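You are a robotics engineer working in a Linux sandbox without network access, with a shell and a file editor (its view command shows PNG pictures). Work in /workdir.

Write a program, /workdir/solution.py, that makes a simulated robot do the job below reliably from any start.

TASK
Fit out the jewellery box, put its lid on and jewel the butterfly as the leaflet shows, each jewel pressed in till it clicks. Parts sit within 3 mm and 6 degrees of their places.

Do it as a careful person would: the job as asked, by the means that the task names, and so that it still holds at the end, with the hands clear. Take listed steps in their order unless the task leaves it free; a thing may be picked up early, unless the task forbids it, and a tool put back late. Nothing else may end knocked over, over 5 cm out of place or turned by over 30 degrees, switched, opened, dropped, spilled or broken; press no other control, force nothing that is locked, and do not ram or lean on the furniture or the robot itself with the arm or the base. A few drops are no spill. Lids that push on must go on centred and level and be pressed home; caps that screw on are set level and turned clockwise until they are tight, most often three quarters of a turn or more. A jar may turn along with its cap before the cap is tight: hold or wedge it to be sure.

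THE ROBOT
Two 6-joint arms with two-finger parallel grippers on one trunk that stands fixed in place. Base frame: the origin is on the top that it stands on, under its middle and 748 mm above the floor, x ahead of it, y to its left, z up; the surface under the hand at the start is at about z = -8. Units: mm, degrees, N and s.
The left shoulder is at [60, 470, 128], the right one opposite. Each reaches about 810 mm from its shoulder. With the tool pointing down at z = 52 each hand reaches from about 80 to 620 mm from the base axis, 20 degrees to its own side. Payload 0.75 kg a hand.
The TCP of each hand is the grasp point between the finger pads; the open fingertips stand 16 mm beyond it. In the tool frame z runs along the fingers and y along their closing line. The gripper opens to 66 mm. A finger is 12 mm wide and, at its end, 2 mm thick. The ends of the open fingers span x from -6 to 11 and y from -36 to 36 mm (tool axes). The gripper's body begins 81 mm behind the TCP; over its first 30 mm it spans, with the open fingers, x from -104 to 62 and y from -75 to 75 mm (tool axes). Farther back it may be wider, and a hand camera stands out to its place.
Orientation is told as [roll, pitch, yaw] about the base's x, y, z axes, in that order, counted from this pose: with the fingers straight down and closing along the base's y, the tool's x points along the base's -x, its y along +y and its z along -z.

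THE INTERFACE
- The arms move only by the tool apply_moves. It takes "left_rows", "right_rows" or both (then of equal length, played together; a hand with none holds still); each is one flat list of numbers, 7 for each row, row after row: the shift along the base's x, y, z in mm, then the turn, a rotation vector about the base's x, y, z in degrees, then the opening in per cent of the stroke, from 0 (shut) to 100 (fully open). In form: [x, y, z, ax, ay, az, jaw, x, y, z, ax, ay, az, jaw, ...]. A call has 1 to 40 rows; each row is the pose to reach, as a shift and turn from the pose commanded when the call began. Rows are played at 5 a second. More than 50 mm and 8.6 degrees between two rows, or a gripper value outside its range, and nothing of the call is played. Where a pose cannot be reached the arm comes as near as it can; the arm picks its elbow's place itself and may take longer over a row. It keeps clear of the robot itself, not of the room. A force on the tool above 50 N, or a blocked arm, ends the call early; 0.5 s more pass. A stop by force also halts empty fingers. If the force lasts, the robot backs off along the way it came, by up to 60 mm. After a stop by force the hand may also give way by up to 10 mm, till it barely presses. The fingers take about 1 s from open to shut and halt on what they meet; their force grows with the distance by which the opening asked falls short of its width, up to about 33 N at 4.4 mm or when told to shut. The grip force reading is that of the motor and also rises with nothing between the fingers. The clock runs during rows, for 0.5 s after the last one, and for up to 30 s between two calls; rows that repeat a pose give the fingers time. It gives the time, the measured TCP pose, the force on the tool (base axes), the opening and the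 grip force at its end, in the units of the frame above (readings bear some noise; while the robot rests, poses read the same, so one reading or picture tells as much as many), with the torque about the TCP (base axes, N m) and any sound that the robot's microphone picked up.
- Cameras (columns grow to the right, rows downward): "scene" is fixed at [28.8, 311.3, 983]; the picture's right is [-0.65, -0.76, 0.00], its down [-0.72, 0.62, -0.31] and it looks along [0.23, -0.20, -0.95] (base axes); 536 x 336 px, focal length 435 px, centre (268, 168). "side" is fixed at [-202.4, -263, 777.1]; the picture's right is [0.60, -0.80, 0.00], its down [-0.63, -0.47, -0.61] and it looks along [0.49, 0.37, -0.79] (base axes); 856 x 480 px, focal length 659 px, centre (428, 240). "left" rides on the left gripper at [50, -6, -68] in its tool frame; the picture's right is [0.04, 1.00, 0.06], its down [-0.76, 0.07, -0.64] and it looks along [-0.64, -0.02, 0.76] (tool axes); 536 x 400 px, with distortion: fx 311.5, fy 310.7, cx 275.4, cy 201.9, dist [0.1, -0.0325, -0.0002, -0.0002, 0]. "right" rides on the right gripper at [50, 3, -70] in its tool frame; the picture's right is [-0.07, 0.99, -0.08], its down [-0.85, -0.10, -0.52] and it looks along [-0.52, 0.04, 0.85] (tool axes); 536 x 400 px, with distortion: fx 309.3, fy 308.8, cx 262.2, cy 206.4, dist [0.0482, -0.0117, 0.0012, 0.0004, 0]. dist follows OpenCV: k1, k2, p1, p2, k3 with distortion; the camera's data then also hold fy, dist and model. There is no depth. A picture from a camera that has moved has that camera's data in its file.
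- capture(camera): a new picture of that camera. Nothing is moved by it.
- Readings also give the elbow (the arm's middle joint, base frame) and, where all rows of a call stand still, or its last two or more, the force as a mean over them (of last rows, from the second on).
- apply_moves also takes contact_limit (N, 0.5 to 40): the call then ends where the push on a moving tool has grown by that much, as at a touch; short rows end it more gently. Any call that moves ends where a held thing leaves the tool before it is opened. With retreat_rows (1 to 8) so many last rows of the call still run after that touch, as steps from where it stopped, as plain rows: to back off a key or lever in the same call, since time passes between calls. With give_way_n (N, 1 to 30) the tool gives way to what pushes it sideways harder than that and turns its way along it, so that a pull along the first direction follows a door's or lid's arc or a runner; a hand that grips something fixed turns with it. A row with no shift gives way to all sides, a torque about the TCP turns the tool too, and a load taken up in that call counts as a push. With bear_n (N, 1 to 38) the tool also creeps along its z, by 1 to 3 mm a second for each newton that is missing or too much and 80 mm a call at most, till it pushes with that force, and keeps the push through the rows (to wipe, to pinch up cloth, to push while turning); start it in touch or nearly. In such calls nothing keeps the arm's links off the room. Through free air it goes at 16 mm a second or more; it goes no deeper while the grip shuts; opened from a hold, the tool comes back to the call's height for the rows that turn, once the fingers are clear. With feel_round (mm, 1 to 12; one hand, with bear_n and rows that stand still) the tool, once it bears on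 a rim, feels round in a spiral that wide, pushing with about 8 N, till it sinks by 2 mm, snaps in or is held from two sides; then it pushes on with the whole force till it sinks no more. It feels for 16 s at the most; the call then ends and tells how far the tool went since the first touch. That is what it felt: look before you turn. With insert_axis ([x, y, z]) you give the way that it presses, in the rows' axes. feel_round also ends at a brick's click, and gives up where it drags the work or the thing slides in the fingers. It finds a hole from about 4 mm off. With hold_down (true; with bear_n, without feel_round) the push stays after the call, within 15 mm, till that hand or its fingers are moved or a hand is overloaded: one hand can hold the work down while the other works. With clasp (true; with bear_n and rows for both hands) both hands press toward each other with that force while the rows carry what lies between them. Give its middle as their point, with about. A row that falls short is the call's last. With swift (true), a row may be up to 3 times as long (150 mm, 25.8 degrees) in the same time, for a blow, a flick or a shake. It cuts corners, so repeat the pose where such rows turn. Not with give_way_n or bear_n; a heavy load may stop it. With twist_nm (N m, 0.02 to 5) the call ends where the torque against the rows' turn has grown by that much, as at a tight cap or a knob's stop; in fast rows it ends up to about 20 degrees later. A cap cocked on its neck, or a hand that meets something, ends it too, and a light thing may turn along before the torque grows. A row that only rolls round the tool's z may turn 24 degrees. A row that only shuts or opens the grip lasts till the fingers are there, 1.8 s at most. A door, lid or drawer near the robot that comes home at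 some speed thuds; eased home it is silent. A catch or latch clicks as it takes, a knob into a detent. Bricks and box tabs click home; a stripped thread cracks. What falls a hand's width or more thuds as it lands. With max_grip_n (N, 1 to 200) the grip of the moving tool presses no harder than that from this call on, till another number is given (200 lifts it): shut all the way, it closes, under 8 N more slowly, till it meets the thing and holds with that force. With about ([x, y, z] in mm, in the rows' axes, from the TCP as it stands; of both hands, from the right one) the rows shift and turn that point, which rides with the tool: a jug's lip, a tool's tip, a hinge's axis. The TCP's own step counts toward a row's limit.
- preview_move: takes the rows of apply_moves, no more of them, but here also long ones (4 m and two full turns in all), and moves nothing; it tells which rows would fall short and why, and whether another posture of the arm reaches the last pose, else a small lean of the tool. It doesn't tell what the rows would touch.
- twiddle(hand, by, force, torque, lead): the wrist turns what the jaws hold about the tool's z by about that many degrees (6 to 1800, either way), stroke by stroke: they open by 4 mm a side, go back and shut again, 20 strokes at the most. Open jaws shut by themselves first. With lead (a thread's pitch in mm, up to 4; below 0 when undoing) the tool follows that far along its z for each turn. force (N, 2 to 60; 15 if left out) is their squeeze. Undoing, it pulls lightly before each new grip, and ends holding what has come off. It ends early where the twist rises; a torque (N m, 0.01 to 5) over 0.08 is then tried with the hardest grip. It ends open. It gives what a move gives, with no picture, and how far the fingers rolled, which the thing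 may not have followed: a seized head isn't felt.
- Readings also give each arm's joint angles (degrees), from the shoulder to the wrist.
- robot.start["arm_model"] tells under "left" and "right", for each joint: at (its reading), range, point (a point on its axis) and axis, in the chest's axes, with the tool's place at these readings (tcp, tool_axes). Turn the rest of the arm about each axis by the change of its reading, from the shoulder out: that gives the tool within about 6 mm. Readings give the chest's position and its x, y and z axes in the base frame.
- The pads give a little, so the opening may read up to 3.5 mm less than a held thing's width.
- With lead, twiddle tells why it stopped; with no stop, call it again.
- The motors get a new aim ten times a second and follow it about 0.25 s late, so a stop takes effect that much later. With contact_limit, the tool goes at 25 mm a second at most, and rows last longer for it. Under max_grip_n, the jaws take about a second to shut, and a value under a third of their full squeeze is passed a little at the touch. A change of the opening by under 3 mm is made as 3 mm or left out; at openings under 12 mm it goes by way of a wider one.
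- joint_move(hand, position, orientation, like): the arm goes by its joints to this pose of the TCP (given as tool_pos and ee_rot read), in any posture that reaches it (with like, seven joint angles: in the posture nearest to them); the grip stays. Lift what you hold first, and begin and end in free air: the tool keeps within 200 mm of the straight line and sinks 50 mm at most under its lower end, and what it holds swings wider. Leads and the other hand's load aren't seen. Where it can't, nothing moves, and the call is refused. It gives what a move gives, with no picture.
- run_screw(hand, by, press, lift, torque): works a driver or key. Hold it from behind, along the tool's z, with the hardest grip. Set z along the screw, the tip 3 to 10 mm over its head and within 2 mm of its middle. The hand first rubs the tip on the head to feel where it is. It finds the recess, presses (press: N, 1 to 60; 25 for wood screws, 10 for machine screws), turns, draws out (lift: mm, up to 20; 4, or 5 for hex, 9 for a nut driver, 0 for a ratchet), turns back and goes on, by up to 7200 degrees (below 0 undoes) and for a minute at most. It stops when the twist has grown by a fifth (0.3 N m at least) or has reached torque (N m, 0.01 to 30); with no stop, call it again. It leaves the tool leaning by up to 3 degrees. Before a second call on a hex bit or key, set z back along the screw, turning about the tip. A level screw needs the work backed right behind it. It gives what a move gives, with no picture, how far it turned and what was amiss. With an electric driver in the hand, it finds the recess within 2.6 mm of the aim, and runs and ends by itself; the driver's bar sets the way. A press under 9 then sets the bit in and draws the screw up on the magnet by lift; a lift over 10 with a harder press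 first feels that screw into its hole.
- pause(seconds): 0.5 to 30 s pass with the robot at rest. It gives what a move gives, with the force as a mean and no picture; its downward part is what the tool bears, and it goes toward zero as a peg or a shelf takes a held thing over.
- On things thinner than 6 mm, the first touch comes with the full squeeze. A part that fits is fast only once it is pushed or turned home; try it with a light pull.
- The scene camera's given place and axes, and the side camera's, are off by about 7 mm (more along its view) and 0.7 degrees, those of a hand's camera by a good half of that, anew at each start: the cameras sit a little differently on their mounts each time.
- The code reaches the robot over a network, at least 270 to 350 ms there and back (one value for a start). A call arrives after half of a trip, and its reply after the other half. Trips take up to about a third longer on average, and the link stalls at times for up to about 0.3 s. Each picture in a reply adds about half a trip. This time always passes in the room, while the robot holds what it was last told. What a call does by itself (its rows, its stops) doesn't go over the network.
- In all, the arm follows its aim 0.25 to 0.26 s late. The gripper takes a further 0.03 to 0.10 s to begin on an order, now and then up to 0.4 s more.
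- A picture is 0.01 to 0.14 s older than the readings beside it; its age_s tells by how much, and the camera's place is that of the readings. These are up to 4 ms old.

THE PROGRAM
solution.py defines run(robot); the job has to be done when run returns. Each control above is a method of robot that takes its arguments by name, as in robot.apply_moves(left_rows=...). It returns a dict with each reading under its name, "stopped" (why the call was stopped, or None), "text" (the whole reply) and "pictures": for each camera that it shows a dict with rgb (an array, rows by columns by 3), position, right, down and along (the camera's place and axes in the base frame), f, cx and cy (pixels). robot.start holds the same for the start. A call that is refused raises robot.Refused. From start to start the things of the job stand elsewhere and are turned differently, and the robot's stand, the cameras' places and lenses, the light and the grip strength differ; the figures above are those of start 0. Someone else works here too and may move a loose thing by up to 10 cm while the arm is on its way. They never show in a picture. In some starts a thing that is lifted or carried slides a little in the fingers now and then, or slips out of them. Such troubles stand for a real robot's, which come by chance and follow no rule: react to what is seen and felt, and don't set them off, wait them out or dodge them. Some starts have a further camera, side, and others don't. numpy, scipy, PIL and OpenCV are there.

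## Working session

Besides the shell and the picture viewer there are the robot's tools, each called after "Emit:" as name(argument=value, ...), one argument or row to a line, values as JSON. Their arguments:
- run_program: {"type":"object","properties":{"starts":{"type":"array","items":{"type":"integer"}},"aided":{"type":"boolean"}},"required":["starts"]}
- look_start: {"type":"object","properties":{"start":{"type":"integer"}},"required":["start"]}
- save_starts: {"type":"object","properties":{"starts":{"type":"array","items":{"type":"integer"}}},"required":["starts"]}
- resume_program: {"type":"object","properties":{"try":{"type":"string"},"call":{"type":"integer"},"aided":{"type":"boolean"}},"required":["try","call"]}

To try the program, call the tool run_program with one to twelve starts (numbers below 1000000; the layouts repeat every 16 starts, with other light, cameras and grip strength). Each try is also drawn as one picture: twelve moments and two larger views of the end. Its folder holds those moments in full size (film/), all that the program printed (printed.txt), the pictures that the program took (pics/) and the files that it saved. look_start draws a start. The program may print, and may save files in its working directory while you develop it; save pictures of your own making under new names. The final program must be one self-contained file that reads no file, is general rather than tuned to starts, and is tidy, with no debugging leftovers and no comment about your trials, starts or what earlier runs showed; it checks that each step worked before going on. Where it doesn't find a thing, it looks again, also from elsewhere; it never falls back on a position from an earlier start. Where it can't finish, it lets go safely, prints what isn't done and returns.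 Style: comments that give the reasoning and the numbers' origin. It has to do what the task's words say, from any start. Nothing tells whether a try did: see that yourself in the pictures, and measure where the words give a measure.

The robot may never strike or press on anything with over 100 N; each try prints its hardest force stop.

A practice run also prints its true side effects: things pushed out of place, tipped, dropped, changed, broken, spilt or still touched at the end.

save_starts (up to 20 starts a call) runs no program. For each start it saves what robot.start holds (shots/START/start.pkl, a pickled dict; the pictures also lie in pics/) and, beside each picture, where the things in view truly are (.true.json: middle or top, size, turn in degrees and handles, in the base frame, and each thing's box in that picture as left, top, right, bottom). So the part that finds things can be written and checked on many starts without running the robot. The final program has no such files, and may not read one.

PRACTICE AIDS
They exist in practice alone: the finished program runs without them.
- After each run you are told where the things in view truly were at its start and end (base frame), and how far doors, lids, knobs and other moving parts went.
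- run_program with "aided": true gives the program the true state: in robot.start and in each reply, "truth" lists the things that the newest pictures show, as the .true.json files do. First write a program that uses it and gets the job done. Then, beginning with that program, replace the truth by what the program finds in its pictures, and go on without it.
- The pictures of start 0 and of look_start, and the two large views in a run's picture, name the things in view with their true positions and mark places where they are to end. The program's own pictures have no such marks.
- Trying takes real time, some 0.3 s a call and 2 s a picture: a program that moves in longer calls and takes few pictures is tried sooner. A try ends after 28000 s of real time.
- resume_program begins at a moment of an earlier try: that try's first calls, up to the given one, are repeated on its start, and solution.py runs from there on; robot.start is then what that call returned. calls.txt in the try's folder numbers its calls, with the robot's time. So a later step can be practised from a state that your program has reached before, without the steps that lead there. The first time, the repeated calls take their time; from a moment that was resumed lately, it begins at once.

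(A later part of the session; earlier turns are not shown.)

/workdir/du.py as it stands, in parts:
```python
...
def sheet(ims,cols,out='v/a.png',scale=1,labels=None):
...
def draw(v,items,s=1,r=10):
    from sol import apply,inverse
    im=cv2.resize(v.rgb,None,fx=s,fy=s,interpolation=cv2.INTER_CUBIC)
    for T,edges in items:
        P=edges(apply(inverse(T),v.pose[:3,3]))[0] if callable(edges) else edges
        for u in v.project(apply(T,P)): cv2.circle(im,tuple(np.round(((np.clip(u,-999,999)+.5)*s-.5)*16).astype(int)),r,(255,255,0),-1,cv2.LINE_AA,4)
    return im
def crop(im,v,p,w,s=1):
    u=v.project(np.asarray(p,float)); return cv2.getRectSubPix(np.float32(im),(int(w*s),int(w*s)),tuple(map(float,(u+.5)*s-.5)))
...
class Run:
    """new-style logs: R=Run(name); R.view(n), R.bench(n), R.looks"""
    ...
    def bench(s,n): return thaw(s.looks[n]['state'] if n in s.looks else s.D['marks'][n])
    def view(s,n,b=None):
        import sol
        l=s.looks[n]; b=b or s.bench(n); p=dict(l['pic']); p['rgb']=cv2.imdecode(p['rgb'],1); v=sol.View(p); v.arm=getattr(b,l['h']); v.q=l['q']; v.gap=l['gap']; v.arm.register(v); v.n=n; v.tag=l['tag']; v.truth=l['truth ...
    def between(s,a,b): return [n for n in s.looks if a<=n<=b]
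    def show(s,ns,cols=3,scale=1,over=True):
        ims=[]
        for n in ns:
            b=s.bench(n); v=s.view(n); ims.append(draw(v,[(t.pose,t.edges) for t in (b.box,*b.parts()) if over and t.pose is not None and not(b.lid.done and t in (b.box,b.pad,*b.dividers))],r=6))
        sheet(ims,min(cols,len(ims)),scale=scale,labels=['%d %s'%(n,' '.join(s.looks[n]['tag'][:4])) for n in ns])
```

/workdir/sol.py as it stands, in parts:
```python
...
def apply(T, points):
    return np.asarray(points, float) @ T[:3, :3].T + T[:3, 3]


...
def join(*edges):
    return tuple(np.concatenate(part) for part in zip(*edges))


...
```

```bash
cd /workdir && export OMP_NUM_THREADS=1 && sed -n '/^476 /,/===== 3/p' runs/037_start234/notes.txt | cut -c1-200; cat traj.py; python3 traj.py 037_start234 181 196;  python3 traj.py 037_start234 222 230; python3 traj.py 037_start234 274 293; python3 -c "
import du,sol
R=du.Run('037_start234')
R.show([181,222,232,274,284,337],cols=3,scale=1.1,over=True)
"
```

```text
476 1231s lower from [ 1.  -0.6  0.1] to [ 1.  -0.6  0.1] push 4.80
478 1233s check_hold gap 2.80 1.00/49 [-0.1  0.   0.5  0.  -0.2  0.1]  slid [-1.5  0.  -0.6] [ 0.  -0.2  0.1] TRUE short div [387 210  13] y-80 t0
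481 1242s check_hold gap 2.80 0.89/42 [-0.5 -0.  -0.3 -0.   1.1 -0.2]  slid [-1.7  0.1 -0.5] [-0.   0.9 -0.1] TRUE short div [212 215 116] y5 t1
481 1242s track box 3 True 0.99/168 [-0.2 -0.3  0.2 -0.   0.   0.1]
483 1246s check_hold gap 2.80 1.00/46 [-0.1  0.   2.4  0.   1.3 -0.1]  slid [-1.5  0.1  2.4] [-0.   2.2 -0.2] TRUE short div [212 216  80] y4 t2
483 1246s track box 1 True 0.99/117 [ 0.2  0.1  0.3 -0.  -0.  -0. ]
495 1280s lower from [-0.1 -1.8 13. ] to [-0.6 -1.2 -3.1] push 22.20
498 1285s press push 13.30 off [ 0.8 -0.7 -3.1] clicks 0
505 1301s track box 3 True 0.95/461 [-1.8  0.  -0.   0.   0.   0.5]
505 1301s in_host 1.00/136 [ 0.5 -0.4  0.1 -0.   0.  -0. ]
505 1301s inspect left True ['short div'] [211.9 212.5  21.5] y4 t0 TRUE short div [207 214  23] y5 t0 off [ 0.5 -0.4  0.1 -0.   0.  -0. ]
505 1301s MARK 
505 1301s ===== 3 ring pad
from du import *; from sol import *; import sys
np.set_printoptions(precision=1)
R=Run(sys.argv[1]); a,z=map(int,sys.argv[2:4]); b=None
for n in range(a,z+1):
    l=R.calls[n]
    if l['kind']=='look':
        b=R.bench(n); arm=b.working; p=arm.load or getattr(b,'pad'); t=[t for t in l['truth'] or [] if p.name in t['name'] or 'box' in t['name']]
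        print(n,'look',[(x['centre'],x['yaw'],x['tilt']) for x in t][:2]); continue
    if b is None: continue
    arm.read(l['r']); T=arm.tool()
    if arm.load:
        p.pose=T@arm.hold; S=p.host.pose@p.seat; S=min(p.alike(S),key=lambda S:norm(pose_twist(inverse(S)@p.pose)[3:])); o=pose_twist(inverse(S)@p.pose); F=np.array(l['r'][arm.name+'_wrist_force'])@S[:3,:3]
    else: o=apply(T,TIP); F=np.array(l['r'][arm.name+'_wrist_force'])
    print(n,l['tag'][0][:3],l['tag'][1][:4],o,'F',F,'rows',len(l['args'].get(arm.name+'_rows',[]))//7)
181 look [([212.0, 186.0, 24.0], -85.0, 0), ([326.0, -44.0, 24.0], 88.0, 0)]
182 gli seat [ 3.6 -0.3 52.3 -0.1 -4.   0.3] F [-0.3 -2.   4.7] rows 5
183 gli seat [ 1.  -0.9 29.2 -0.1 -2.2  0.2] F [  5.3 -12.    0.9] rows 33
184 gli seat [ 0.5 -2.  22.2 -0.4 -0.1  0.7] F [ 1.9 -3.6  7.1] rows 20
185 gli seat [-0.1 -1.1 14.2  0.1  0.2 -0.3] F [-3.7 14.3  2. ] rows 19
186 gli lowe [-0.1 -1.4 12.7  0.3  0.2 -0.3] F [-3.9 11.5  3.3] rows 4
187 gli lowe [ 0.1 -1.5  8.7  0.2 -0.1 -0.2] F [-0.2  0.6  5.3] rows 4
188 gli lowe [ 0.1 -1.3  6.5  0.2  0.  -0.2] F [0.6 1.  7.4] rows 4
189 gli lowe [ 0.1 -1.5  2.4  0.1  0.  -0.2] F [0.5 0.4 5.4] rows 4
190 gli lowe [-0.2 -1.3  0.3  0.1  0.  -0.2] F [0.7 0.5 9. ] rows 4
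191 gli lowe [-0.2 -1.4 -2.1  0.2  0.1 -0.2] F [0.8 0.7 8.2] rows 4
192 gli lowe [-0.5 -1.2 -2.4 -0.   0.  -0.2] F [-0.4  3.6 17.6] rows 4
193 bea pres [-0.4 -1.2 -2.5 -0.   0.  -0.2] F [ 0.9 -3.3 11.1] rows 3
194 bea pres [-0.3 -1.2 -2.4  0.1 -0.1 -0.3] F [-0.9  3.3 12.2] rows 3
195 bea pres [-0.4 -1.2 -2.5 -0.   0.  -0.3] F [0.2 1.4 4.2] rows 3
196 jaw let_ [-0.6 -1.3 -2.5 -0.   0.  -0.3] F [-0.2  1.2  0.9] rows 2
222 look [([212.0, 185.0, 24.0], -85.0, 0), ([212.0, 213.0, 83.0], -175.0, 3)]
223 gli seat [ 4.  -0.4 51.7 -0.1 -3.  -0.1] F [-0.5 -2.1  5.7] rows 5
224 gli seat [ 1.4 -1.1 28.1 -0.2 -0.7  0.4] F [ 4.1 -4.9  0.1] rows 33
225 gli seat [ 1.3 -1.3 24.3 -0.6  1.1  0.7] F [ 6.2 -4.5  9. ] rows 20
226 gli seat [ 1.8 -1.7 19.3 -0.5  1.5  0.6] F [-4.2 16.  17.8] rows 20
227 gli gone [-0.4 -1.5 20.  -0.1  1.6  0.5] F [ 1.1  0.6 -7.7] rows 3
228 gli seat [-2.2 -2.1 56.5 -0.3  1.6  0.1] F [ 1.  -0.7 -8.5] rows 13
229 gli trav [ 3.3 -0.8 96.3 -0.1 -2.6  0.3] F [ 0.9 -1.  -7.9] rows 10
230 look [([212.0, 185.0, 24.0], -85.0, 0), ([207.0, 213.0, 119.0], -175.0, 18)]
274 look [([212.0, 185.0, 24.0], -85.0, 0), ([206.0, 214.0, 82.0], 4.0, 3)]
275 gli seat [ 3.5 -0.  52.3 -0.1 -3.7  0. ] F [-0.7  1.9  5.3] rows 4
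276 set seat [ 3.4  0.6 52.3  0.1 -3.5 -0.2] F [0.  1.9 6. ] rows 9
277 gli seat [ 1.   2.3 33.1  0.6 -1.4  0.1] F [ 7.6 -7.5 13.9] rows 33
278 gli seat [-0.5  2.8 28.8  0.9  1.  -0.2] F [ 10.2 -12.4  16.8] rows 22
279 gli gone [-2.7  1.6 30.9  0.7  1.  -0.3] F [-1.3  3.  -5.3] rows 3
280 gli seat [-4.3  1.5 59.5  1.   1.4 -0.3] F [ 0.4  0.9 -7.1] rows 10
281 gli trav [ 4.   0.8 98.   0.  -3.7 -0.2] F [ 1.7 -0.5 -7.4] rows 10
282 look [([212.0, 185.0, 24.0], -85.0, 0), ([205.0, 213.0, 125.0], 5.0, 2)]
283 gli trav [ 3.   0.3 57.7 -0.2 -4.4 -0.2] F [-0.9  0.2  5.8] rows 10
284 look [([212.0, 185.0, 24.0], -85.0, 0), ([206.0, 213.0, 85.0], 5.0, 2)]
285 gli seat [ 4.4  0.6 52.3  0.1 -5.1  0.2] F [-0.1  2.   5.3] rows 5
286 set seat [ 3.4 -0.2 52.7 -0.1 -5.6  0.2] F [-1.   1.8  5. ] rows 9
287 gli seat [-0.3  0.6 29.8  0.4 -2.9 -0.2] F [ 8.4 -8.3  2.4] rows 33
288 gli seat [ 0.1  0.1 22.7  0.1 -1.2 -0.5] F [  9.2 -10.7   2.5] rows 19
289 gli seat [ 0.   0.7 20.6  0.9 -0.5 -0.4] F [-2.6  5.8 13.1] rows 18
290 gli gone [-1.4  0.3 22.6  0.8 -0.9 -0.3] F [ 0.1  0.6 -7.9] rows 3
291 gli seat [-1.2  0.6 58.7  0.8 -0.9 -0.3] F [-0.4  0.3 -7.4] rows 12
292 gli trav [ 4.5 -0.9 97.7 -0.1 -5.5  0. ] F [-0.1  0.8 -7.8] rows 10
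293 look [([212.0, 185.0, 24.0], -85.0, 0), ([207.0, 214.0, 119.0], 5.0, 17)]
```

View /workdir/v/a.png

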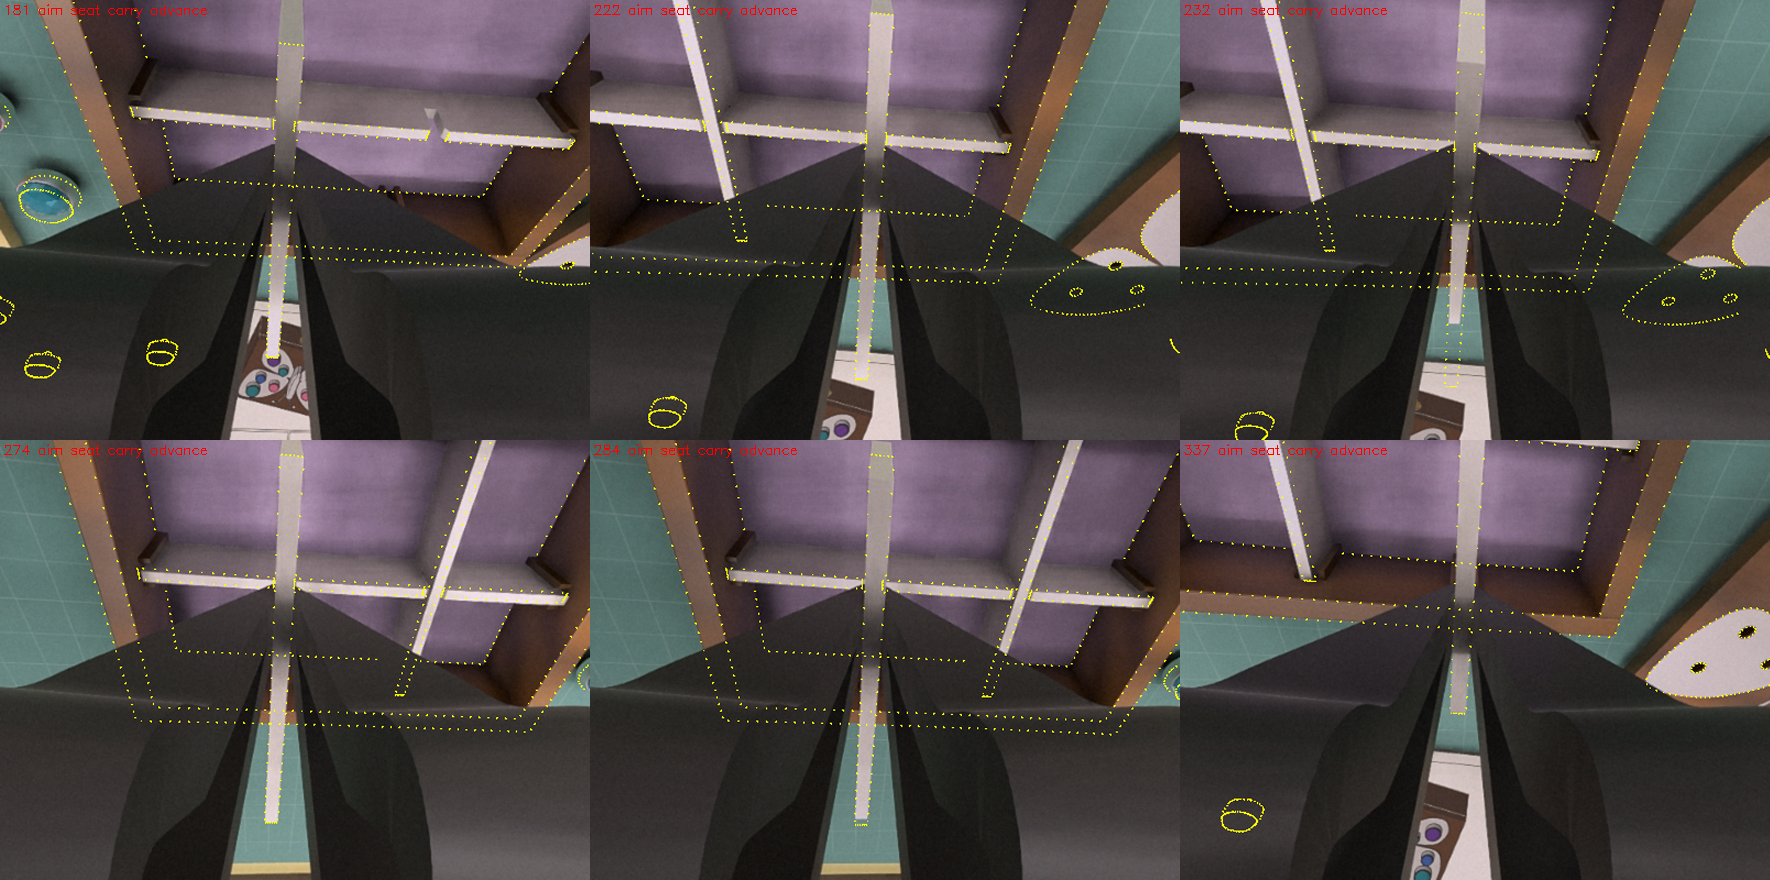

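```bash
cd /workdir && cat src/20_arm.py; sed -n 1,75p src/40_shapes.py
```

```text
# ---------------------------------------------------------------------------------------------
# The arms.
# ---------------------------------------------------------------------------------------------

class Trouble(Exception):
    """A step went wrong. Whoever catches this looks again and starts the step afresh."""


FINGERS_DOWN = np.diag([-1.0, 1.0, -1.0])
STROKE = 66.0
JOINTS = [0, 1, 3, 4, 5, 6]              # the third of the seven joint readings is a dummy
ELBOW_BEND = 11.23                       # the upper arm leans forward by this at zero (from arm_model)
# From stepping each joint to and fro: its stiffness in N m per degree, and how far friction holds it off its
# command when it bears no load. The arm sags as if this weight (N) hung on its fingertips.
STIFFNESS = np.array([1.5, 3.2, 3.8, 1.5, 1.5, 0.2])
PLAY = np.array([0.15, 0.1, 0.15, 0.15, 0.27, 0.15])
WEIGHT = 7.0
NEAREST = 170.0                          # any nearer to its own shoulder, the hand would meet the arm's base
TRUNK_RADIUS, POST_RADIUS = 58.0, 46.0   # what the trunk takes up at its foot, and from 70 mm over that
TIP = np.array([2.0, 0.0, 16.0])         # between the very ends of the fingers (tool frame)
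# The gripper's rails, the bracket on one side of them and the camera on the other.
HAND_POINTS = np.vstack([grid(range(-35, 36, 14), range(-75, 76, 15), (-70,)),
                         grid((-104, -80, -56), (-30, 0, 30), (-81, -140)), grid((40, 55, 70), (-20, 0, 20), (-55,))])


class Arm:
    """One arm: its kinematics, its errors, and moves that make up for its friction."""

    def __init__(self, robot, name):
        self.robot, self.name = robot, name
        model = robot.start["arm_model"][name]
        points = np.array(model["point"])
        self.side = np.sign(model["axis"][0][2])                 # the left arm is the mirror image
        self.shoulder = points[1] + robot.start["chest position"]
        self.upper, self.fore = norm(points[3] - points[1]), norm(points[5] - points[3])
        self.hand = norm(model["tcp"] - points[5])
        self.limits = (np.array(model["range"])[JOINTS] + (2, -2)).T
        self.errors = np.zeros(18)       # zero errors of the joints, twist of the shoulder, twist of the hand
        self.learnt = np.zeros((2, 6))   # further lag of each joint going up and going down
        self.gains = np.ones(3)          # of its camera's red, green and blue
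        self.opening = STROKE
        self.load = self.grasp = self.hold = None    # the part in the fingers, and its pose in the tool's frame
        self.hold_seen = self.clicked = False
        self.read(robot.start)
        self.aim, self.aim_known = self.command(self.q, 0), False
        self.mount = inverse(self.chain(self.q)[0]) @ View(robot.start["pictures"][name]).pose

    def chain(self, q):
        """The tool's pose as the motors tell it, with a point on each joint's axis and that axis."""
        waist = rot_z(self.side * q[0])
        elbow = self.shoulder + (waist @ rot_y(q[1] + ELBOW_BEND))[:, 2] * self.upper
        fore = waist @ rot_y(q[1] + q[2]) @ rot_z(self.side * q[3])
        wrist = elbow + fore[:, 2] * self.fore
        tool = fore @ rot_y(q[4]) @ rot_z(self.side * q[5])
        axes = [self.side * Z, waist[:, 1], waist[:, 1], self.side * fore[:, 2], fore[:, 1], self.side * tool[:, 2]]
        return pose(wrist + tool[:, 2] * self.hand, tool), [self.shoulder] * 2 + [elbow] + [wrist] * 3, axes

    def unchain(self, T, least_bend=0.0):
        """The joints for such a pose, elbow up and wrist bent down. Out of reach, it comes as near as it can."""
        wrist = T[:3, 3] - T[:3, 2] * self.hand - self.shoulder
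        cosine = np.clip((wrist @ wrist - self.upper ** 2 - self.fore ** 2) / (2 * self.upper * self.fore), -1, 1)
        bend = max(np.arccos(cosine), np.radians(least_bend))
        lean = np.arctan2(norm(wrist[:2]), wrist[2]) - np.arctan2(self.fore * np.sin(bend),
                                                                 self.upper + self.fore * cosine)
        M = (rot_z(heading(wrist)) @ rot_y(np.degrees(lean + bend))).T @ T[:3, :3]
        return np.array([self.side * heading(wrist), np.degrees(lean) - ELBOW_BEND, np.degrees(bend) + ELBOW_BEND,
                         self.side * heading(M[:, 2]), angle_between(M[:, 2], Z),
                         self.side * heading((-M[2, 0], M[2, 1]))])

    def tool(self, q=None, errors=None):
        """Where the fingers truly are at these joint readings."""
        errors = self.errors if errors is None else errors
        T = shifted(self.chain((self.q if q is None else q) + errors[:6])[0], -self.shoulder)
        return shifted(twist_pose(errors[6:12]) @ T @ twist_pose(errors[12:]), self.shoulder)

    def joints_for(self, T, near=None):
        """The readings at which the fingers truly have this pose; if asked, near to others and within the limits."""
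        zeros, base, hand = self.errors.reshape(3, 6)
        T = inverse(twist_pose(base)) @ shifted(T, -self.shoulder) @ inverse(twist_pose(hand))
        q = self.unchain(shifted(T, self.shoulder), least_bend=12) - zeros
        return q if near is None else (near + wrap(q - near)).clip(*self.limits)

    def reaches(self, T):
        return norm((self.tool(self.joints_for(T).clip(*self.limits)) - T)[:3, 3]) < 1.5

    def margin(self, T):
        """By how many degrees this pose is clear of the joints' limits; below zero it is out of reach."""
        q = self.joints_for(T)
        clear = np.minimum(q - self.limits[0], self.limits[1] - q)
        own_base = (norm((T[:3, 3] - self.shoulder)[:2]) - NEAREST) / 3
        # The last joint needs some range to spare for corrections. A nearly straight elbow or wrist makes small
        # moves of the tool into large ones of the joints.
        return min(clear.min(), clear[5] - 6, q[2] - ELBOW_BEND - 22, q[4] - 20, own_base)

    def read(self, reply):
        turn = Rotation.from_euler("xyz", reply[self.name + "_ee_rot"], degrees=True).as_matrix()
        self.q = self.unchain(pose(reply[self.name + "_tool_pos"], turn @ FINGERS_DOWN))
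        self.gap = reply[self.name + "_finger_gap"]
        self.push = reply[self.name + "_wrist_force"][2]
        self.reply = reply

    def lowest(self, T):
        """The height of the lowest point of the hand, and of what it holds, at this pose."""
        held = [apply(self.hold, self.load.hull)] if self.load else []
        return apply(T, np.vstack([TIP, HAND_POINTS] + held))[:, 2].min()

    def rehome(self, T):
        """Go to a pose in free air by an absolute command, so that the commanded pose is known."""
        self.aim = self.command(self.joints_for(T, self.q), 0).clip(*self.limits)
        T = self.chain(self.aim)[0]
        turn = Rotation.from_matrix(T[:3, :3] @ FINGERS_DOWN).as_euler("xyz", degrees=True)
        self.read(self.robot.joint_move(hand=self.name, position=T[:3, 3].tolist(), orientation=turn.tolist(),
                                        like=np.insert(self.aim, 2, 0).tolist()))
        self.aim_known = True

    def play(self, aims, **options):
        """Command these joint angles one after the other, a row each (more where a step is too long)."""
        steps, ahead = [self.aim], list(np.clip(aims, *self.limits))[::-1]
        while ahead:
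            twist = pose_twist(inverse(self.chain(steps[-1])[0]) @ self.chain(ahead[-1])[0])
            if norm(twist[:3]) > 48 or norm(twist[3:]) > 8.3:
                ahead.append((steps[-1] + ahead[-1]) / 2)
            else:
                steps.append(ahead.pop())
        for first in range(1, len(steps), 40):
            start, rows = self.chain(self.aim)[0], []
            for aim in steps[first:first + 40]:
                T = self.chain(aim)[0]
                rows += [*(T - start)[:3, 3], *rot_vector(T[:3, :3] @ start[:3, :3].T), 100 * self.opening / STROKE]
            reply = self.robot.apply_moves(**{self.name + "_rows": [float(v) for v in rows]}, **options)
            self.read(reply)
            self.aim = aim
            for sound in re.findall("snap|click|pop", "".join(re.findall("heard.*", reply["text"]))):
                self.clicked = sound != "pop"
            if reply["stopped"] or "out of reach" in reply["text"]:
                self.aim, self.aim_known = self.q, False
                raise Trouble(f"the {self.name} arm fell short: {reply['stopped'] or 'out of reach'}")

    def command(self, q, way):
        """What to command for the joints to come to these angles, each going its way (+1, -1, or 0 if unknown)."""
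        sag = self.yielding(-WEIGHT * Z, q)
        return q - sag + way * (PLAY + 0.6 * np.abs(sag)) - np.abs(way) * np.where(way > 0, *self.learnt)

    def follow(self, path, learn=True):
        """Lead the joints along a path. In free air, what each then falls short by is made up for next time."""
        anchor, way, aims = self.q, np.zeros(6), [self.aim]
        for q in path:
            going = (np.abs(q - anchor) > 0.1) | ((q - anchor) * way > 0)
            way, anchor = np.where(going, np.sign(q - anchor), way), np.where(going, q, anchor)
            aims.append(np.where(going, self.command(q, way), aims[-1]))
        self.play(aims[1:] + aims[-1:])
        if learn:
            self.learnt += 0.35 * np.clip(self.q - path[-1], -0.4, 0.4) * [way > 0, way < 0]
            self.learnt = self.learnt.clip(-0.6, 0.6)

    def round_trunk(self, q):
        """These joints; or, if the hand's body would brush the trunk, those that take it just far enough out."""
        for _ in range(4):
            T = self.tool(q)
            body = apply(T, HAND_POINTS) * (X + Y)
            if norm(body).min() > POST_RADIUS:
                break
            q = self.joints_for(shifted(T, unit(body.mean(0)) * (POST_RADIUS + 5 - norm(body).min())), q)
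        return q

    def swing(self, up, over, T):
        """A long move by way of two high poses, slowing at the end. Shoulder and elbow flatten the others' arc."""
        def reaches(q):
            tool, points, _ = self.chain(q)
            return ([tool[:3, 3], points[-1]] - self.shoulder) @ rot_z(self.side * q[0]) @ X

        path, goal = [self.q], self.joints_for(T).clip(*self.limits)
        for last in (self.joints_for(up, self.q), self.joints_for(over, goal), goal):
            first = path[-1]
            start, end = self.tool(first), self.tool(last)
            count = round(max(norm((end - start)[:3, 3]) / 38, norm(last - first) / 9) + 0.45)
            for share in np.arange(1, count) / count:
                q, straight = blend(first, last, share), blend(start, end, share)[:3, 3] - self.shoulder
                # Neither fingers nor wrist come nearer to the arm's base than they are at the ends.
                wanted = np.minimum(reaches(first), reaches(last)).clip((norm(straight[:2]), 0))
                for _ in range(2):
                    shift = rot_z(self.side * q[0]) @ X * (wanted - reaches(q)).max()
                    shift[2] = blend(self.lowest(start), self.lowest(end), share) - self.lowest(self.tool(q))
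                    _, shoulder, elbow, *_ = self.unchain(shifted(self.chain(q)[0], shift), least_bend=12) - q
                    q = q + (0, shoulder, elbow, 0, -(shoulder + elbow) * np.cos(np.radians(q[3])), 0)
                path.append(self.round_trunk(q.clip(*self.limits)))
            path += [last] * (count > 0)
        if len(path) > 1:
            self.follow(path[1:-1] + [blend(*path[-2:], 0.75), path[-1]])

    def glide(self, *poses, step=12.0, learn=True):
        """Straight moves of up to so many mm a row. They end slowly, since the joints overshoot a quick stop."""
        path, left = [], 0.0
        for start, end in list(zip((self.tool(), *poses), poses))[::-1]:
            twist = pose_twist(inverse(start) @ end)
            length = rest = max(norm(twist[:3]), 2 * norm(twist[3:]), 0.1)
            while rest > 0:
                path.append(self.joints_for(start @ twist_pose(twist * rest / length), self.q))
                stride = min(step, 1.4 + 0.3 * left)
                rest, left = rest - stride, left + stride
        self.follow(path[::-1], learn)

    def settle(self, T, within=0.7):
        """Get onto a pose. Tiny steps only make the joints stick and slip, so each try is a new, steady run-up."""
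        goal = self.joints_for(T, self.q)
        for _ in range(6):
            miss = apply(T, TIP) - apply(self.tool(), TIP)
            twisted = abs(pose_twist(inverse(self.tool()) @ T)[5]) > 0.7 * within
            if norm(miss * (1, 1, 0.4)) < within and not twisted:
                return
            aside = abs(np.cross(unit(T[:3, 3] - self.shoulder), miss)[2]) > 0.6 * within
            run_up = self.joints_for(shifted(T, Z * 7), goal) - goal + np.array([0.8, 0, 0, -1.4, 0, 0]) * aside
            run_up[5] += 1.4 * (aside or twisted)
            self.follow([goal + run_up * share for share in (0.6, 1, 1, 0.8, 0.6, 0.4, 0.2, 0)])

    def over(self, T):
        """How high the tool is over a pose."""
        return self.tool()[2, 3] - T[2, 3]

    def lower(self, T, least=-4.0):
        """Go down toward a pose, 3 mm at a time, till the tool trails as if something bore it with 4 N."""
        height, give = self.over(T), self.over(self.tool(self.q + self.yielding(-4 * Z, self.q)))
        while least < self.over(T) < height + give:
            height = min(height, self.over(T)) - 3
            self.glide(shifted(T, Z * height), step=2, learn=False)

    def bear(self, force):
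        """Push straight down with about this force (N), by leading each joint by as much as it gives under it."""
        aim = self.command(self.q, 0) + self.yielding(-Z * force, self.q)
        self.play([(self.aim + aim) / 2, aim, aim])

    def jaws(self, opening, **options):
        self.opening = min(opening, STROKE)
        self.play([self.aim] * 2, **options)

    def yielding(self, force, q):
        """How far the joints give way to a force on the fingertips."""
        T, points, axes = self.chain(q + self.errors[:6])
        return np.cross(axes, apply(T, TIP) - points) @ force / 1000 / STIFFNESS

    def look(self):
        view = View(self.robot.capture(camera=self.name)["pictures"][self.name])
        view.arm, view.q, view.gap = self, self.q, self.gap
        view.rgb *= self.gains
        self.register(view)
        if self.load:
            self.load.pose = self.tool() @ self.hold
        return view

    def register(self, view):
        """Give a picture of this hand its true pose, and blank the fingers out."""
        view.pose = self.tool(view.q) @ self.mount
        view.free[:] = 1
        # Behind the outline a finger swells into its carriage, which fills the picture's corner.
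        outline = np.vstack([(24, 90, -38), (22, 40, -38), FINGER, (-32, 8, -64), (-32, 150, -64)]) + Y * view.gap / 2
        for points in (outline, outline * MIRROR_Y):
            chain = line_edges(points, spacing=1.0, closed=True)[0]
            pixels = view.pixels(apply(inverse(self.mount), chain)).round().astype(np.int32)
            cv2.fillPoly(view.free, [pixels], 0)
            cv2.polylines(view.free, [pixels], True, 0, 5)

    def balance(self, views):
        """Take out the colour cast that the fingers show, or teal might pass for blue. Some of it is the table's."""
        colour = np.vstack([view.rgb[cv2.dilate(view.free, np.ones((15, 15))) == 0] for view in views]).mean(0, float)
        self.gains *= (FINGER_COLOUR * colour[1] / colour) ** 0.75

    def fit_mount(self, views):
        """Find the camera's true place on the hand from the fingers' outline; it errs most along its view."""
        targets = [(view, lambda eye, gap=view.gap: finger_edges(gap),
                    lambda twist: inverse(self.mount @ twist_pose(twist))) for view in views]
        for view in views:
            view.free[:] = 1
        spread = np.diag([3, 3, 6, 0.3, 0.3, 0.3]) ** 2
        best = max((fit_edges(targets, spread, (32, 16, 8, 4, 2), np.r_[start, 0, 0, 0])
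                    for start in grid((-3, 3), (0,), (-10, 0, 10))), key=lambda fit: fit.found)
        if best.share < 0.6:
            raise Trouble(f"the {self.name} camera does not see its fingers")
        self.mount = self.mount @ twist_pose(best.values)
        for view in views:
            self.register(view)

# ---------------------------------------------------------------------------------------------
# The kit. Its sizes are measured from rectified hand-camera pictures of the parts.
# ---------------------------------------------------------------------------------------------

# Box: origin under its middle, x along it, the clasp toward -y. Pairs of ribs form 5 mm slots.
BOX_X, BOX_Y, BOX_TOP, WALL, FLOOR, SLOT_X = 90.0, 65.0, 50.0, 9.0, 10.0, 28.7
INNER_X, INNER_Y = BOX_X - WALL, BOX_Y - WALL
BOX_BLOCKS = [((-BOX_X, -BOX_Y, 0), (BOX_X, -INNER_Y, BOX_TOP)), ((-BOX_X, INNER_Y, 0), (BOX_X, BOX_Y, BOX_TOP)),
              ((-BOX_X, -BOX_Y, 0), (-INNER_X, BOX_Y, BOX_TOP)), ((INNER_X, -BOX_Y, 0), (BOX_X, BOX_Y, BOX_TOP)),
              ((-BOX_X, -BOX_Y, 0), (BOX_X, BOX_Y, FLOOR))]

# Lid: origin in the middle of the wings' face, the head toward +y. The body is its handle.
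LID_HOLES = np.array([(side * x, y, 0) for x, y in ((30, 20), (26, -16), (58, 10), (62, 38), (50, -34))
                      for side in (1, -1)], float)
HOLE_RADIUS = 3.55
LID_FACE, LID_ON_BOX = 16.5, 60.5        # the face's height when the lid lies on the table, and on the box
HANDLE_BLOCK = ((-9, -36, 0), (9, 30, 23))
# A right wing: a point inside it, and the outline's distance from there at every 10 degrees.
WINGS = [((46, 26), [36.7, 38.3, 40.7, 44.0, 47.2, 45.6, 40.0, 35.3, 31.9, 29.5, 27.7, 26.5,
                     25.8, 25.5, 25.9, 26.9, 28.4, 30.4, 33.0, 36.0, 38.2, 41.5, 40.6, 35.8,
                     31.2, 28.9, 27.8, 27.6, 28.4, 30.1, 32.8, 35.0, 36.0, 35.7, 35.5, 35.9]),
         ((39, -27), [31.9, 30.7, 29.7, 28.1, 26.5, 24.8, 23.6, 23.1, 23.1, 23.7, 25.0, 27.2,
                      31.7, 36.1, 37.7, 33.4, 30.8, 29.4, 26.7, 24.5, 22.7, 21.7, 21.1, 21.2,
                      21.7, 22.9, 24.5, 26.5, 29.0, 31.6, 34.6, 36.4, 36.4, 35.9, 35.1, 33.6])]

# Board on which the parts come: origin under its middle; it has loose holes for the jewels' pegs.
BOARD_X, BOARD_Y, BOARD_TOP = 102.0, 92.0, 11.0
BOARD_HOLES = grid((-84, -42, 0, 42, 84), (-72, -30), (BOARD_TOP,))

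# Outline of the +y finger as its camera sees it (tool frame, jaws shut): back, tip, inner edge.
FINGER = np.array([(17.8, 25.5, -37.8), (7.0, 1.5, 16.1), (6.9, 0.1, 16.1), (-2.9, 0, 15.85), (-24.7, 6.1, -44.1)])
FINGER_COLOUR = np.array([1.04, 1.0, 0.91])      # red, green and blue, as an average camera sees it
MIRROR_X, MIRROR_Y = np.array([-1, 1, 1]), np.array([1, -1, 1])


def with_mirror_image(edges, mirror):
    return join(edges, (edges[0] * mirror, -edges[1] * mirror, edges[2]))


def finger_edges(gap):
    return with_mirror_image(line_edges(FINGER + Y * gap / 2, -BRIGHTER, 1.5), MIRROR_Y)


def box_edges(eye):
    # The box's edges are rounded off, so they show a little inside its true size. The rim is seen against the
    # box's own darker side where that shows, else against the mat.
    points, directions, _ = rectangle_edges(BOX_X - 0.15, BOX_Y - 0.15, BOX_TOP)
    outward = np.cross(directions, Z)
    side_shows = ((eye - points) * outward).sum(1) > 0
    edges = [(points - 0.4 * outward * side_shows[:, None], directions, np.where(side_shows, BRIGHTER, REDDER)),
             rectangle_edges(INNER_X + 0.2, INNER_Y + 0.2, BOX_TOP),
             rectangle_edges(INNER_X + 0.2, INNER_Y + 0.2, FLOOR + 0.3, BRIGHTER),
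             rectangle_edges(BOX_X - 0.4, BOX_Y - 0.4, 1.8, REDDER, 8)]
    edges += [line_edges([corner, corner + Z * BOX_TOP])
              for corner in grid((-1, 1), (-1, 1)) * (BOX_X - 0.4, BOX_Y - 0.4, 0)]
    return unhidden(join(*edges), eye, [(np.add(low, 0.6), np.add(high, -0.6)) for low, high in BOX_BLOCKS])


def wing_edges():
    edges = []
    for middle, radii in WINGS:
        outline = CubicSpline(np.arange(37) * 10, radii + radii[:1], bc_type="periodic")
        points = ring(1, 72) * outline(np.arange(72) * 5)[:, None] + (*middle, 0)
        directions = unit(np.roll(points, -1, 0) - np.roll(points, 1, 0))
        # Close to the body the wings run into each other and have no outline.
        keep = (points[:, 0] > 13) & ((np.abs(points[:, 1]) > 5) | (points[:, 0] > 44))
        edges.append(select((points, directions, np.full(72, BRIGHTER)), keep))
    return with_mirror_image(join(*edges), MIRROR_X)


BUTTERFLY = join(wing_edges(), *[circle_edges(hole, HOLE_RADIUS, 12, -BRIGHTER) for hole in LID_HOLES])


def lid_edges(eye):
```

```bash
cd /workdir && export OMP_NUM_THREADS=1 && python3 traj.py 037_start234 337 358 | grep -v trav;  python3 traj.py 037_start234 483 497; cat > t100.py <<'E'
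import glob,re
for k in ('024','025','027','028','031','033','037'):
    out=[]
    for f in sorted(glob.glob('runs/%s_*/notes.txt'%k)):
        step=None;c=[0]*4
        for l in open(f):
            m=re.search(r'===== (\d+)',l)
            if m: step=int(m[1])
            if step is not None and step<4 and 'track box 1' in l: c[step]+=1
        out.append(f.split('start')[1].split('/')[0]+':'+''.join('%x'%x for x in c))
    print(k,' '.join(out))
E
python3 t100.py
```

```text
337 look [([212.0, 185.0, 24.0], -85.0, 0), ([212.0, 214.0, 83.0], 5.0, 4)]
338 gli seat [ 2.8  0.2 53.2 -0.  -4.1  0. ] F [ 0.3 -1.5  5.5] rows 5
339 set seat [ 3.4  0.4 51.9 -0.1 -3.7 -0.2] F [ 0.1 -1.7  5.1] rows 9
340 gli seat [ 0.3 -0.4 28.5  0.1 -1.8  0.4] F [  8.3 -11.1  -2.2] rows 33
341 gli seat [ 0.6  0.4 22.8  0.1  0.3  0.1] F [ 7.3 -5.   2.9] rows 19
342 gli seat [ 1.  -0.4 19.1 -0.1  0.3  0.1] F [-9.9 17.2 15.9] rows 19
343 gli lowe [ 1.2 -0.3 18.6  0.2 -0.   0.1] F [-1.4  4.3 13.3] rows 4
344 gli lowe [ 1.2 -0.1 18.3  0.1  0.1 -0.1] F [-1.2  5.2 20. ] rows 5
345 gli gone [-0.1  1.2 19.7  0.7  0.5  0. ] F [-1.2  2.7 -8.6] rows 3
346 gli seat [-2.7 -0.3 63.   0.4  0.8 -0.5] F [ 0.3 -0.5 -7.8] rows 14
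348 look [([210.0, 186.0, 24.0], -85.0, 0), ([211.0, 214.0, 127.0], 5.0, 2)]
350 look [([210.0, 186.0, 24.0], -85.0, 0), ([209.0, 214.0, 84.0], 5.0, 2)]
351 gli seat [ 5.1 -0.2 53.3  0.1 -4.5  0.2] F [ 1.  -1.7  5.2] rows 4
352 set seat [ 4.5  0.1 52.6  0.1 -4.8 -0.1] F [-0.2 -1.4  5.9] rows 9
353 gli seat [-2.2 -0.5 28.2  0.1 -1.8  0.3] F [ 7.1 -9.8 -1.6] rows 33
354 gli seat [ 2.7 -1.1 21.9 -0.  -0.2  0.9] F [ 8.6 -8.8 -2. ] rows 18
355 gli seat [ 2.4 -0.3 19.4 -0.3 -0.6 -0.3] F [-8.1 17.8 15.1] rows 19
356 gli lowe [ 2.5 -0.4 19.1 -0.2 -0.6 -0.2] F [-5.9 12.3  8.5] rows 4
357 gli lowe [ 2.7 -0.5 18.8 -0.3 -0.7 -0.1] F [-1.7  6.4 17.8] rows 5
358 gli gone [-0.1 -2.4 20.6 -0.2 -0.3  0.3] F [-0.  -0.6 -8. ] rows 3
483 look [([211.0, 186.0, 24.0], -85.0, 0), ([212.0, 216.0, 80.0], 4.0, 2)]
484 gli seat [ 3.6  0.8 54.3  0.3 -5.5 -0.1] F [ 0.9 -3.8  3.3] rows 4
485 set seat [ 3.3  0.3 55.4 -0.  -5.6 -0.4] F [-1.4 -1.6  4.5] rows 9
486 gli seat [ 1.1  0.4 31.1 -0.  -3.6  0.2] F [ 3.1 -9.5 -0.8] rows 33
487 gli seat [-0.1 -0.1 24.8  0.  -1.4  0.5] F [ 1.8 -1.1  6.8] rows 20
488 gli seat [-0.5 -0.  16.   0.2 -1.2  0.2] F [-1.7  8.6  1.6] rows 18
489 gli lowe [-0.4 -0.4 13.1  0.3 -1.3  0.4] F [-1.1  1.4  7.5] rows 4
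490 gli lowe [-0.1 -0.3 10.   0.3 -1.4  0.4] F [0.2 1.7 5. ] rows 4
491 gli lowe [-0.3 -0.6  7.2  0.3 -1.4  0.4] F [0.6 1.7 5.3] rows 4
492 gli lowe [-0.6 -0.4  4.9  0.2 -1.4  0.3] F [-0.1 -0.6  6.6] rows 4
493 gli lowe [-0.2 -0.4  1.9  0.2 -1.5  0.3] F [-1.6  0.5  9. ] rows 4
494 gli lowe [-0.2 -0.5  0.3  0.2 -1.4  0.3] F [-2.5  1.7 14.2] rows 4
495 gli lowe [-0.  -0.6  0.1  0.  -1.6  0.2] F [-4.2  5.9 22.2] rows 5
496 bea pres [ 0.1 -0.5  0.1  0.  -1.6  0.2] F [-0.1  0.1  8.4] rows 3
497 bea pres [ 0.2 -0.5  0.1  0.  -1.7  0.3] F [-0.3 -3.1 13.3] rows 3
024 102:1111 106:1111 67:1131 74:1111 85:1111 87:1111 89:1111 90:1111 91:1111 92:1111 94:7111 97:1111
025 112:1111 116:1121 120:1111 121:1111 125:1111 127:1111 130:1111 142:1111 74:1111 87:1111 91:1111 94:1111
027 127:1111 142:1111 145:1111 146:1111 147:1112 149:1112 150:1111 153:1111 154:1111 155:1111 156:1111 74:1111
028 160:1111 161:1111 162:1111 164:1111 166:1111 167:1111 168:1111 169:1111 170:1111 171:1111 173:1111 174:1111
031 178:1111 192:1111 193:1111 194:1111 196:1111 198:1111 200:1111 201:1111 202:1111 205:1111 206:1111 207:1111
033 208:1131 209:2111 210:1111 211:4111 212:1111 213:1111 214:1111 215:1111 217:1111 218:1111 220:1111 221:1111
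037 224:1111 225:1211 226:1111 227:1111 229:1111 230:1111 233:1151 234:11d1 235:1111 236:1111 238:1111 246:1111
```

```bash
cd /workdir && export OMP_NUM_THREADS=1; sed -n 75,139p src/40_shapes.py; grep -n "def helix" -A8 src/10_geometry.py; python3 -c "
import du,sol
from sol import *
R=du.Run('037_start234')
ns=R.between(250,254)+R.between(378,382)
print(ns)
ims=[]
for n in ns:
    b=R.bench(n); v=R.view(n,b); ims.append(du.crop(du.draw(v,[],s=3),v,apply(b.box.pose,(-20,0,30)),260,3))
du.sheet(ims[-4:],2)
"
```

```text
def lid_edges(eye):
    return unhidden(BUTTERFLY, eye, [HANDLE_BLOCK])


def board_edges(eye):
    return join(rectangle_edges(BOARD_X, BOARD_Y, BOARD_TOP),
                *[circle_edges(hole, HOLE_RADIUS, 12, -BRIGHTER) for hole in BOARD_HOLES])


# The loose parts have their origins in their middles.
DIVIDER_HALF, DIVIDER_TOP = 2.0, 14.0
PAD_HALVES = np.array([22.5, 25.0, 15.5])
PAD_BLOCK = grid((-22.5, 22.5), (-24.5, 24.5), (-15.5, 4.5))
BALL = np.vstack([ring(np.cos(a), 16, np.sin(a)) for a in np.radians([0, 22, 45, 68, 90])])
PAD_ROLLS = [np.vstack([BALL * 5.8 + corner for corner in grid((-16.5, 16.5), (y - 2.6, y + 2.6), (8.5,))])
             for y in (-16.7, 0, 16.7)]
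# A jewel's origin is in the middle of its metal bezel; the peg is under that and the coloured crown on top.
BEZEL, PEG_RADIUS, PEG_END = 4.5, 3.0, 10.5
SMALL, LARGE = 9.0, 12.0


def divider_edges(half, eye, sign=BRIGHTER):
    """The light top face of a divider; that of the long one is parted by its notches."""
    notches = np.add.outer((-SLOT_X, SLOT_X), (-3.8, 3.8)).ravel() if half > 70 else []
    scale = (1, DIVIDER_HALF + norm(eye) / 800, DIVIDER_TOP)         # its glare spills over by about 0.4 pixels
    edges = []
    for a, b in np.reshape([-half, *notches, half], (-1, 2)):
        corners = np.array([(a, -1, 1), (b, -1, 1), (b, 1, 1), (a, 1, 1), (a, -1, 1)]) * scale
        # Only the short ends tell where it is along its length, so their points lie closer.
        edges += [line_edges(corners[k:k + 2], sign, 0.7 if k % 2 else 4) for k in range(4)]
    return join(*edges)


def pad_edges(eye, in_cell=False):
    """The pad's purple outline, and its rolls, which are lighter than their grooves and than the gaps in its cell."""
    block = Outline(PAD_BLOCK, eye)
    rolls = [Outline(points, eye) for points in sorted(PAD_ROLLS, key=lambda points: norm(points.mean(0) - eye))]
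    rim = block.edges(PURPLE, 2.5)
    edges = [] if in_cell else [select(rim, ~np.any([roll.covers(rim) for roll in rolls], 0))]
    for k, roll in enumerate(rolls):
        rim = roll.edges(PURPLE, 2.5)
        inner = np.any([other.covers(rim) for other in [block] + rolls[k + 1:]], 0) | in_cell
        rim[2][inner] = BRIGHTER
        hidden = [nearer.covers(rim) for nearer in rolls[:k]] + [inner & (eye[2] < 0.3 * norm(eye))]
        edges.append(select(rim, ~np.any(hidden, 0)))
    return join(*edges)


def jewel_edges(radius, colour, eye):
    stone, foot = radius - 1.1, 0.96 * radius
    crown = Outline(np.vstack([ring(stone, 32, BEZEL), ring(0.8 * stone, 16, BEZEL + 0.32 * radius),
                               ring(0.42 * stone, 8, BEZEL + 0.44 * radius)]), eye)
    bezel = Outline(np.vstack([ring(radius, 32, BEZEL), ring(foot, 32, -BEZEL)]), eye)
    peg = Outline(np.vstack([ring(PEG_RADIUS, 16, -BEZEL), ring(PEG_RADIUS, 16, 1.4 - PEG_END),
                             ring(PEG_RADIUS - 1, 8, 0.4 - PEG_END)]), eye)
    top, middle, bottom = crown.edges(colour, 1.2), bezel.edges(ANY, 2.2), peg.edges(ANY, 1.8)
    if eye[2] > BEZEL:
        # Close to the bright rim, the bezel's own faint outline would be taken for it.
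        by_rim = Outline(ring(radius + 1.5, 16, BEZEL), eye).covers(middle)
        return join(top, select(middle, ~by_rim), select(bottom, ~bezel.covers(bottom)))
    girdle = circle_edges(Z * BEZEL, radius, 48, colour)
    back = line_edges(ring(foot, 32, -BEZEL)[::-1], ANY, 1.4, closed=True)
    near = girdle[0][:, :2] @ eye[:2] > 0
    return join(select(top, ~bezel.covers(top)), select(girdle, crown.covers(girdle) & near),
                select(middle, np.abs(middle[0][:, 2]) < BEZEL - 0.1), select(back, ~peg.covers(back)), bottom)
115:def helix(top, bottom, radius):
116-    """Points that circle on their way down: a turn for every 4 mm, in eight steps."""
117-    heights = np.arange(top, bottom, -0.5)
118-    return np.resize(ring(radius, 8), (len(heights), 3)) + np.outer(heights, Z)
119-
120-
121-def tilt(T):
122-    return angle_between(T[:3, 2], Z)
123-
[250, 252, 254, 380, 382]
```

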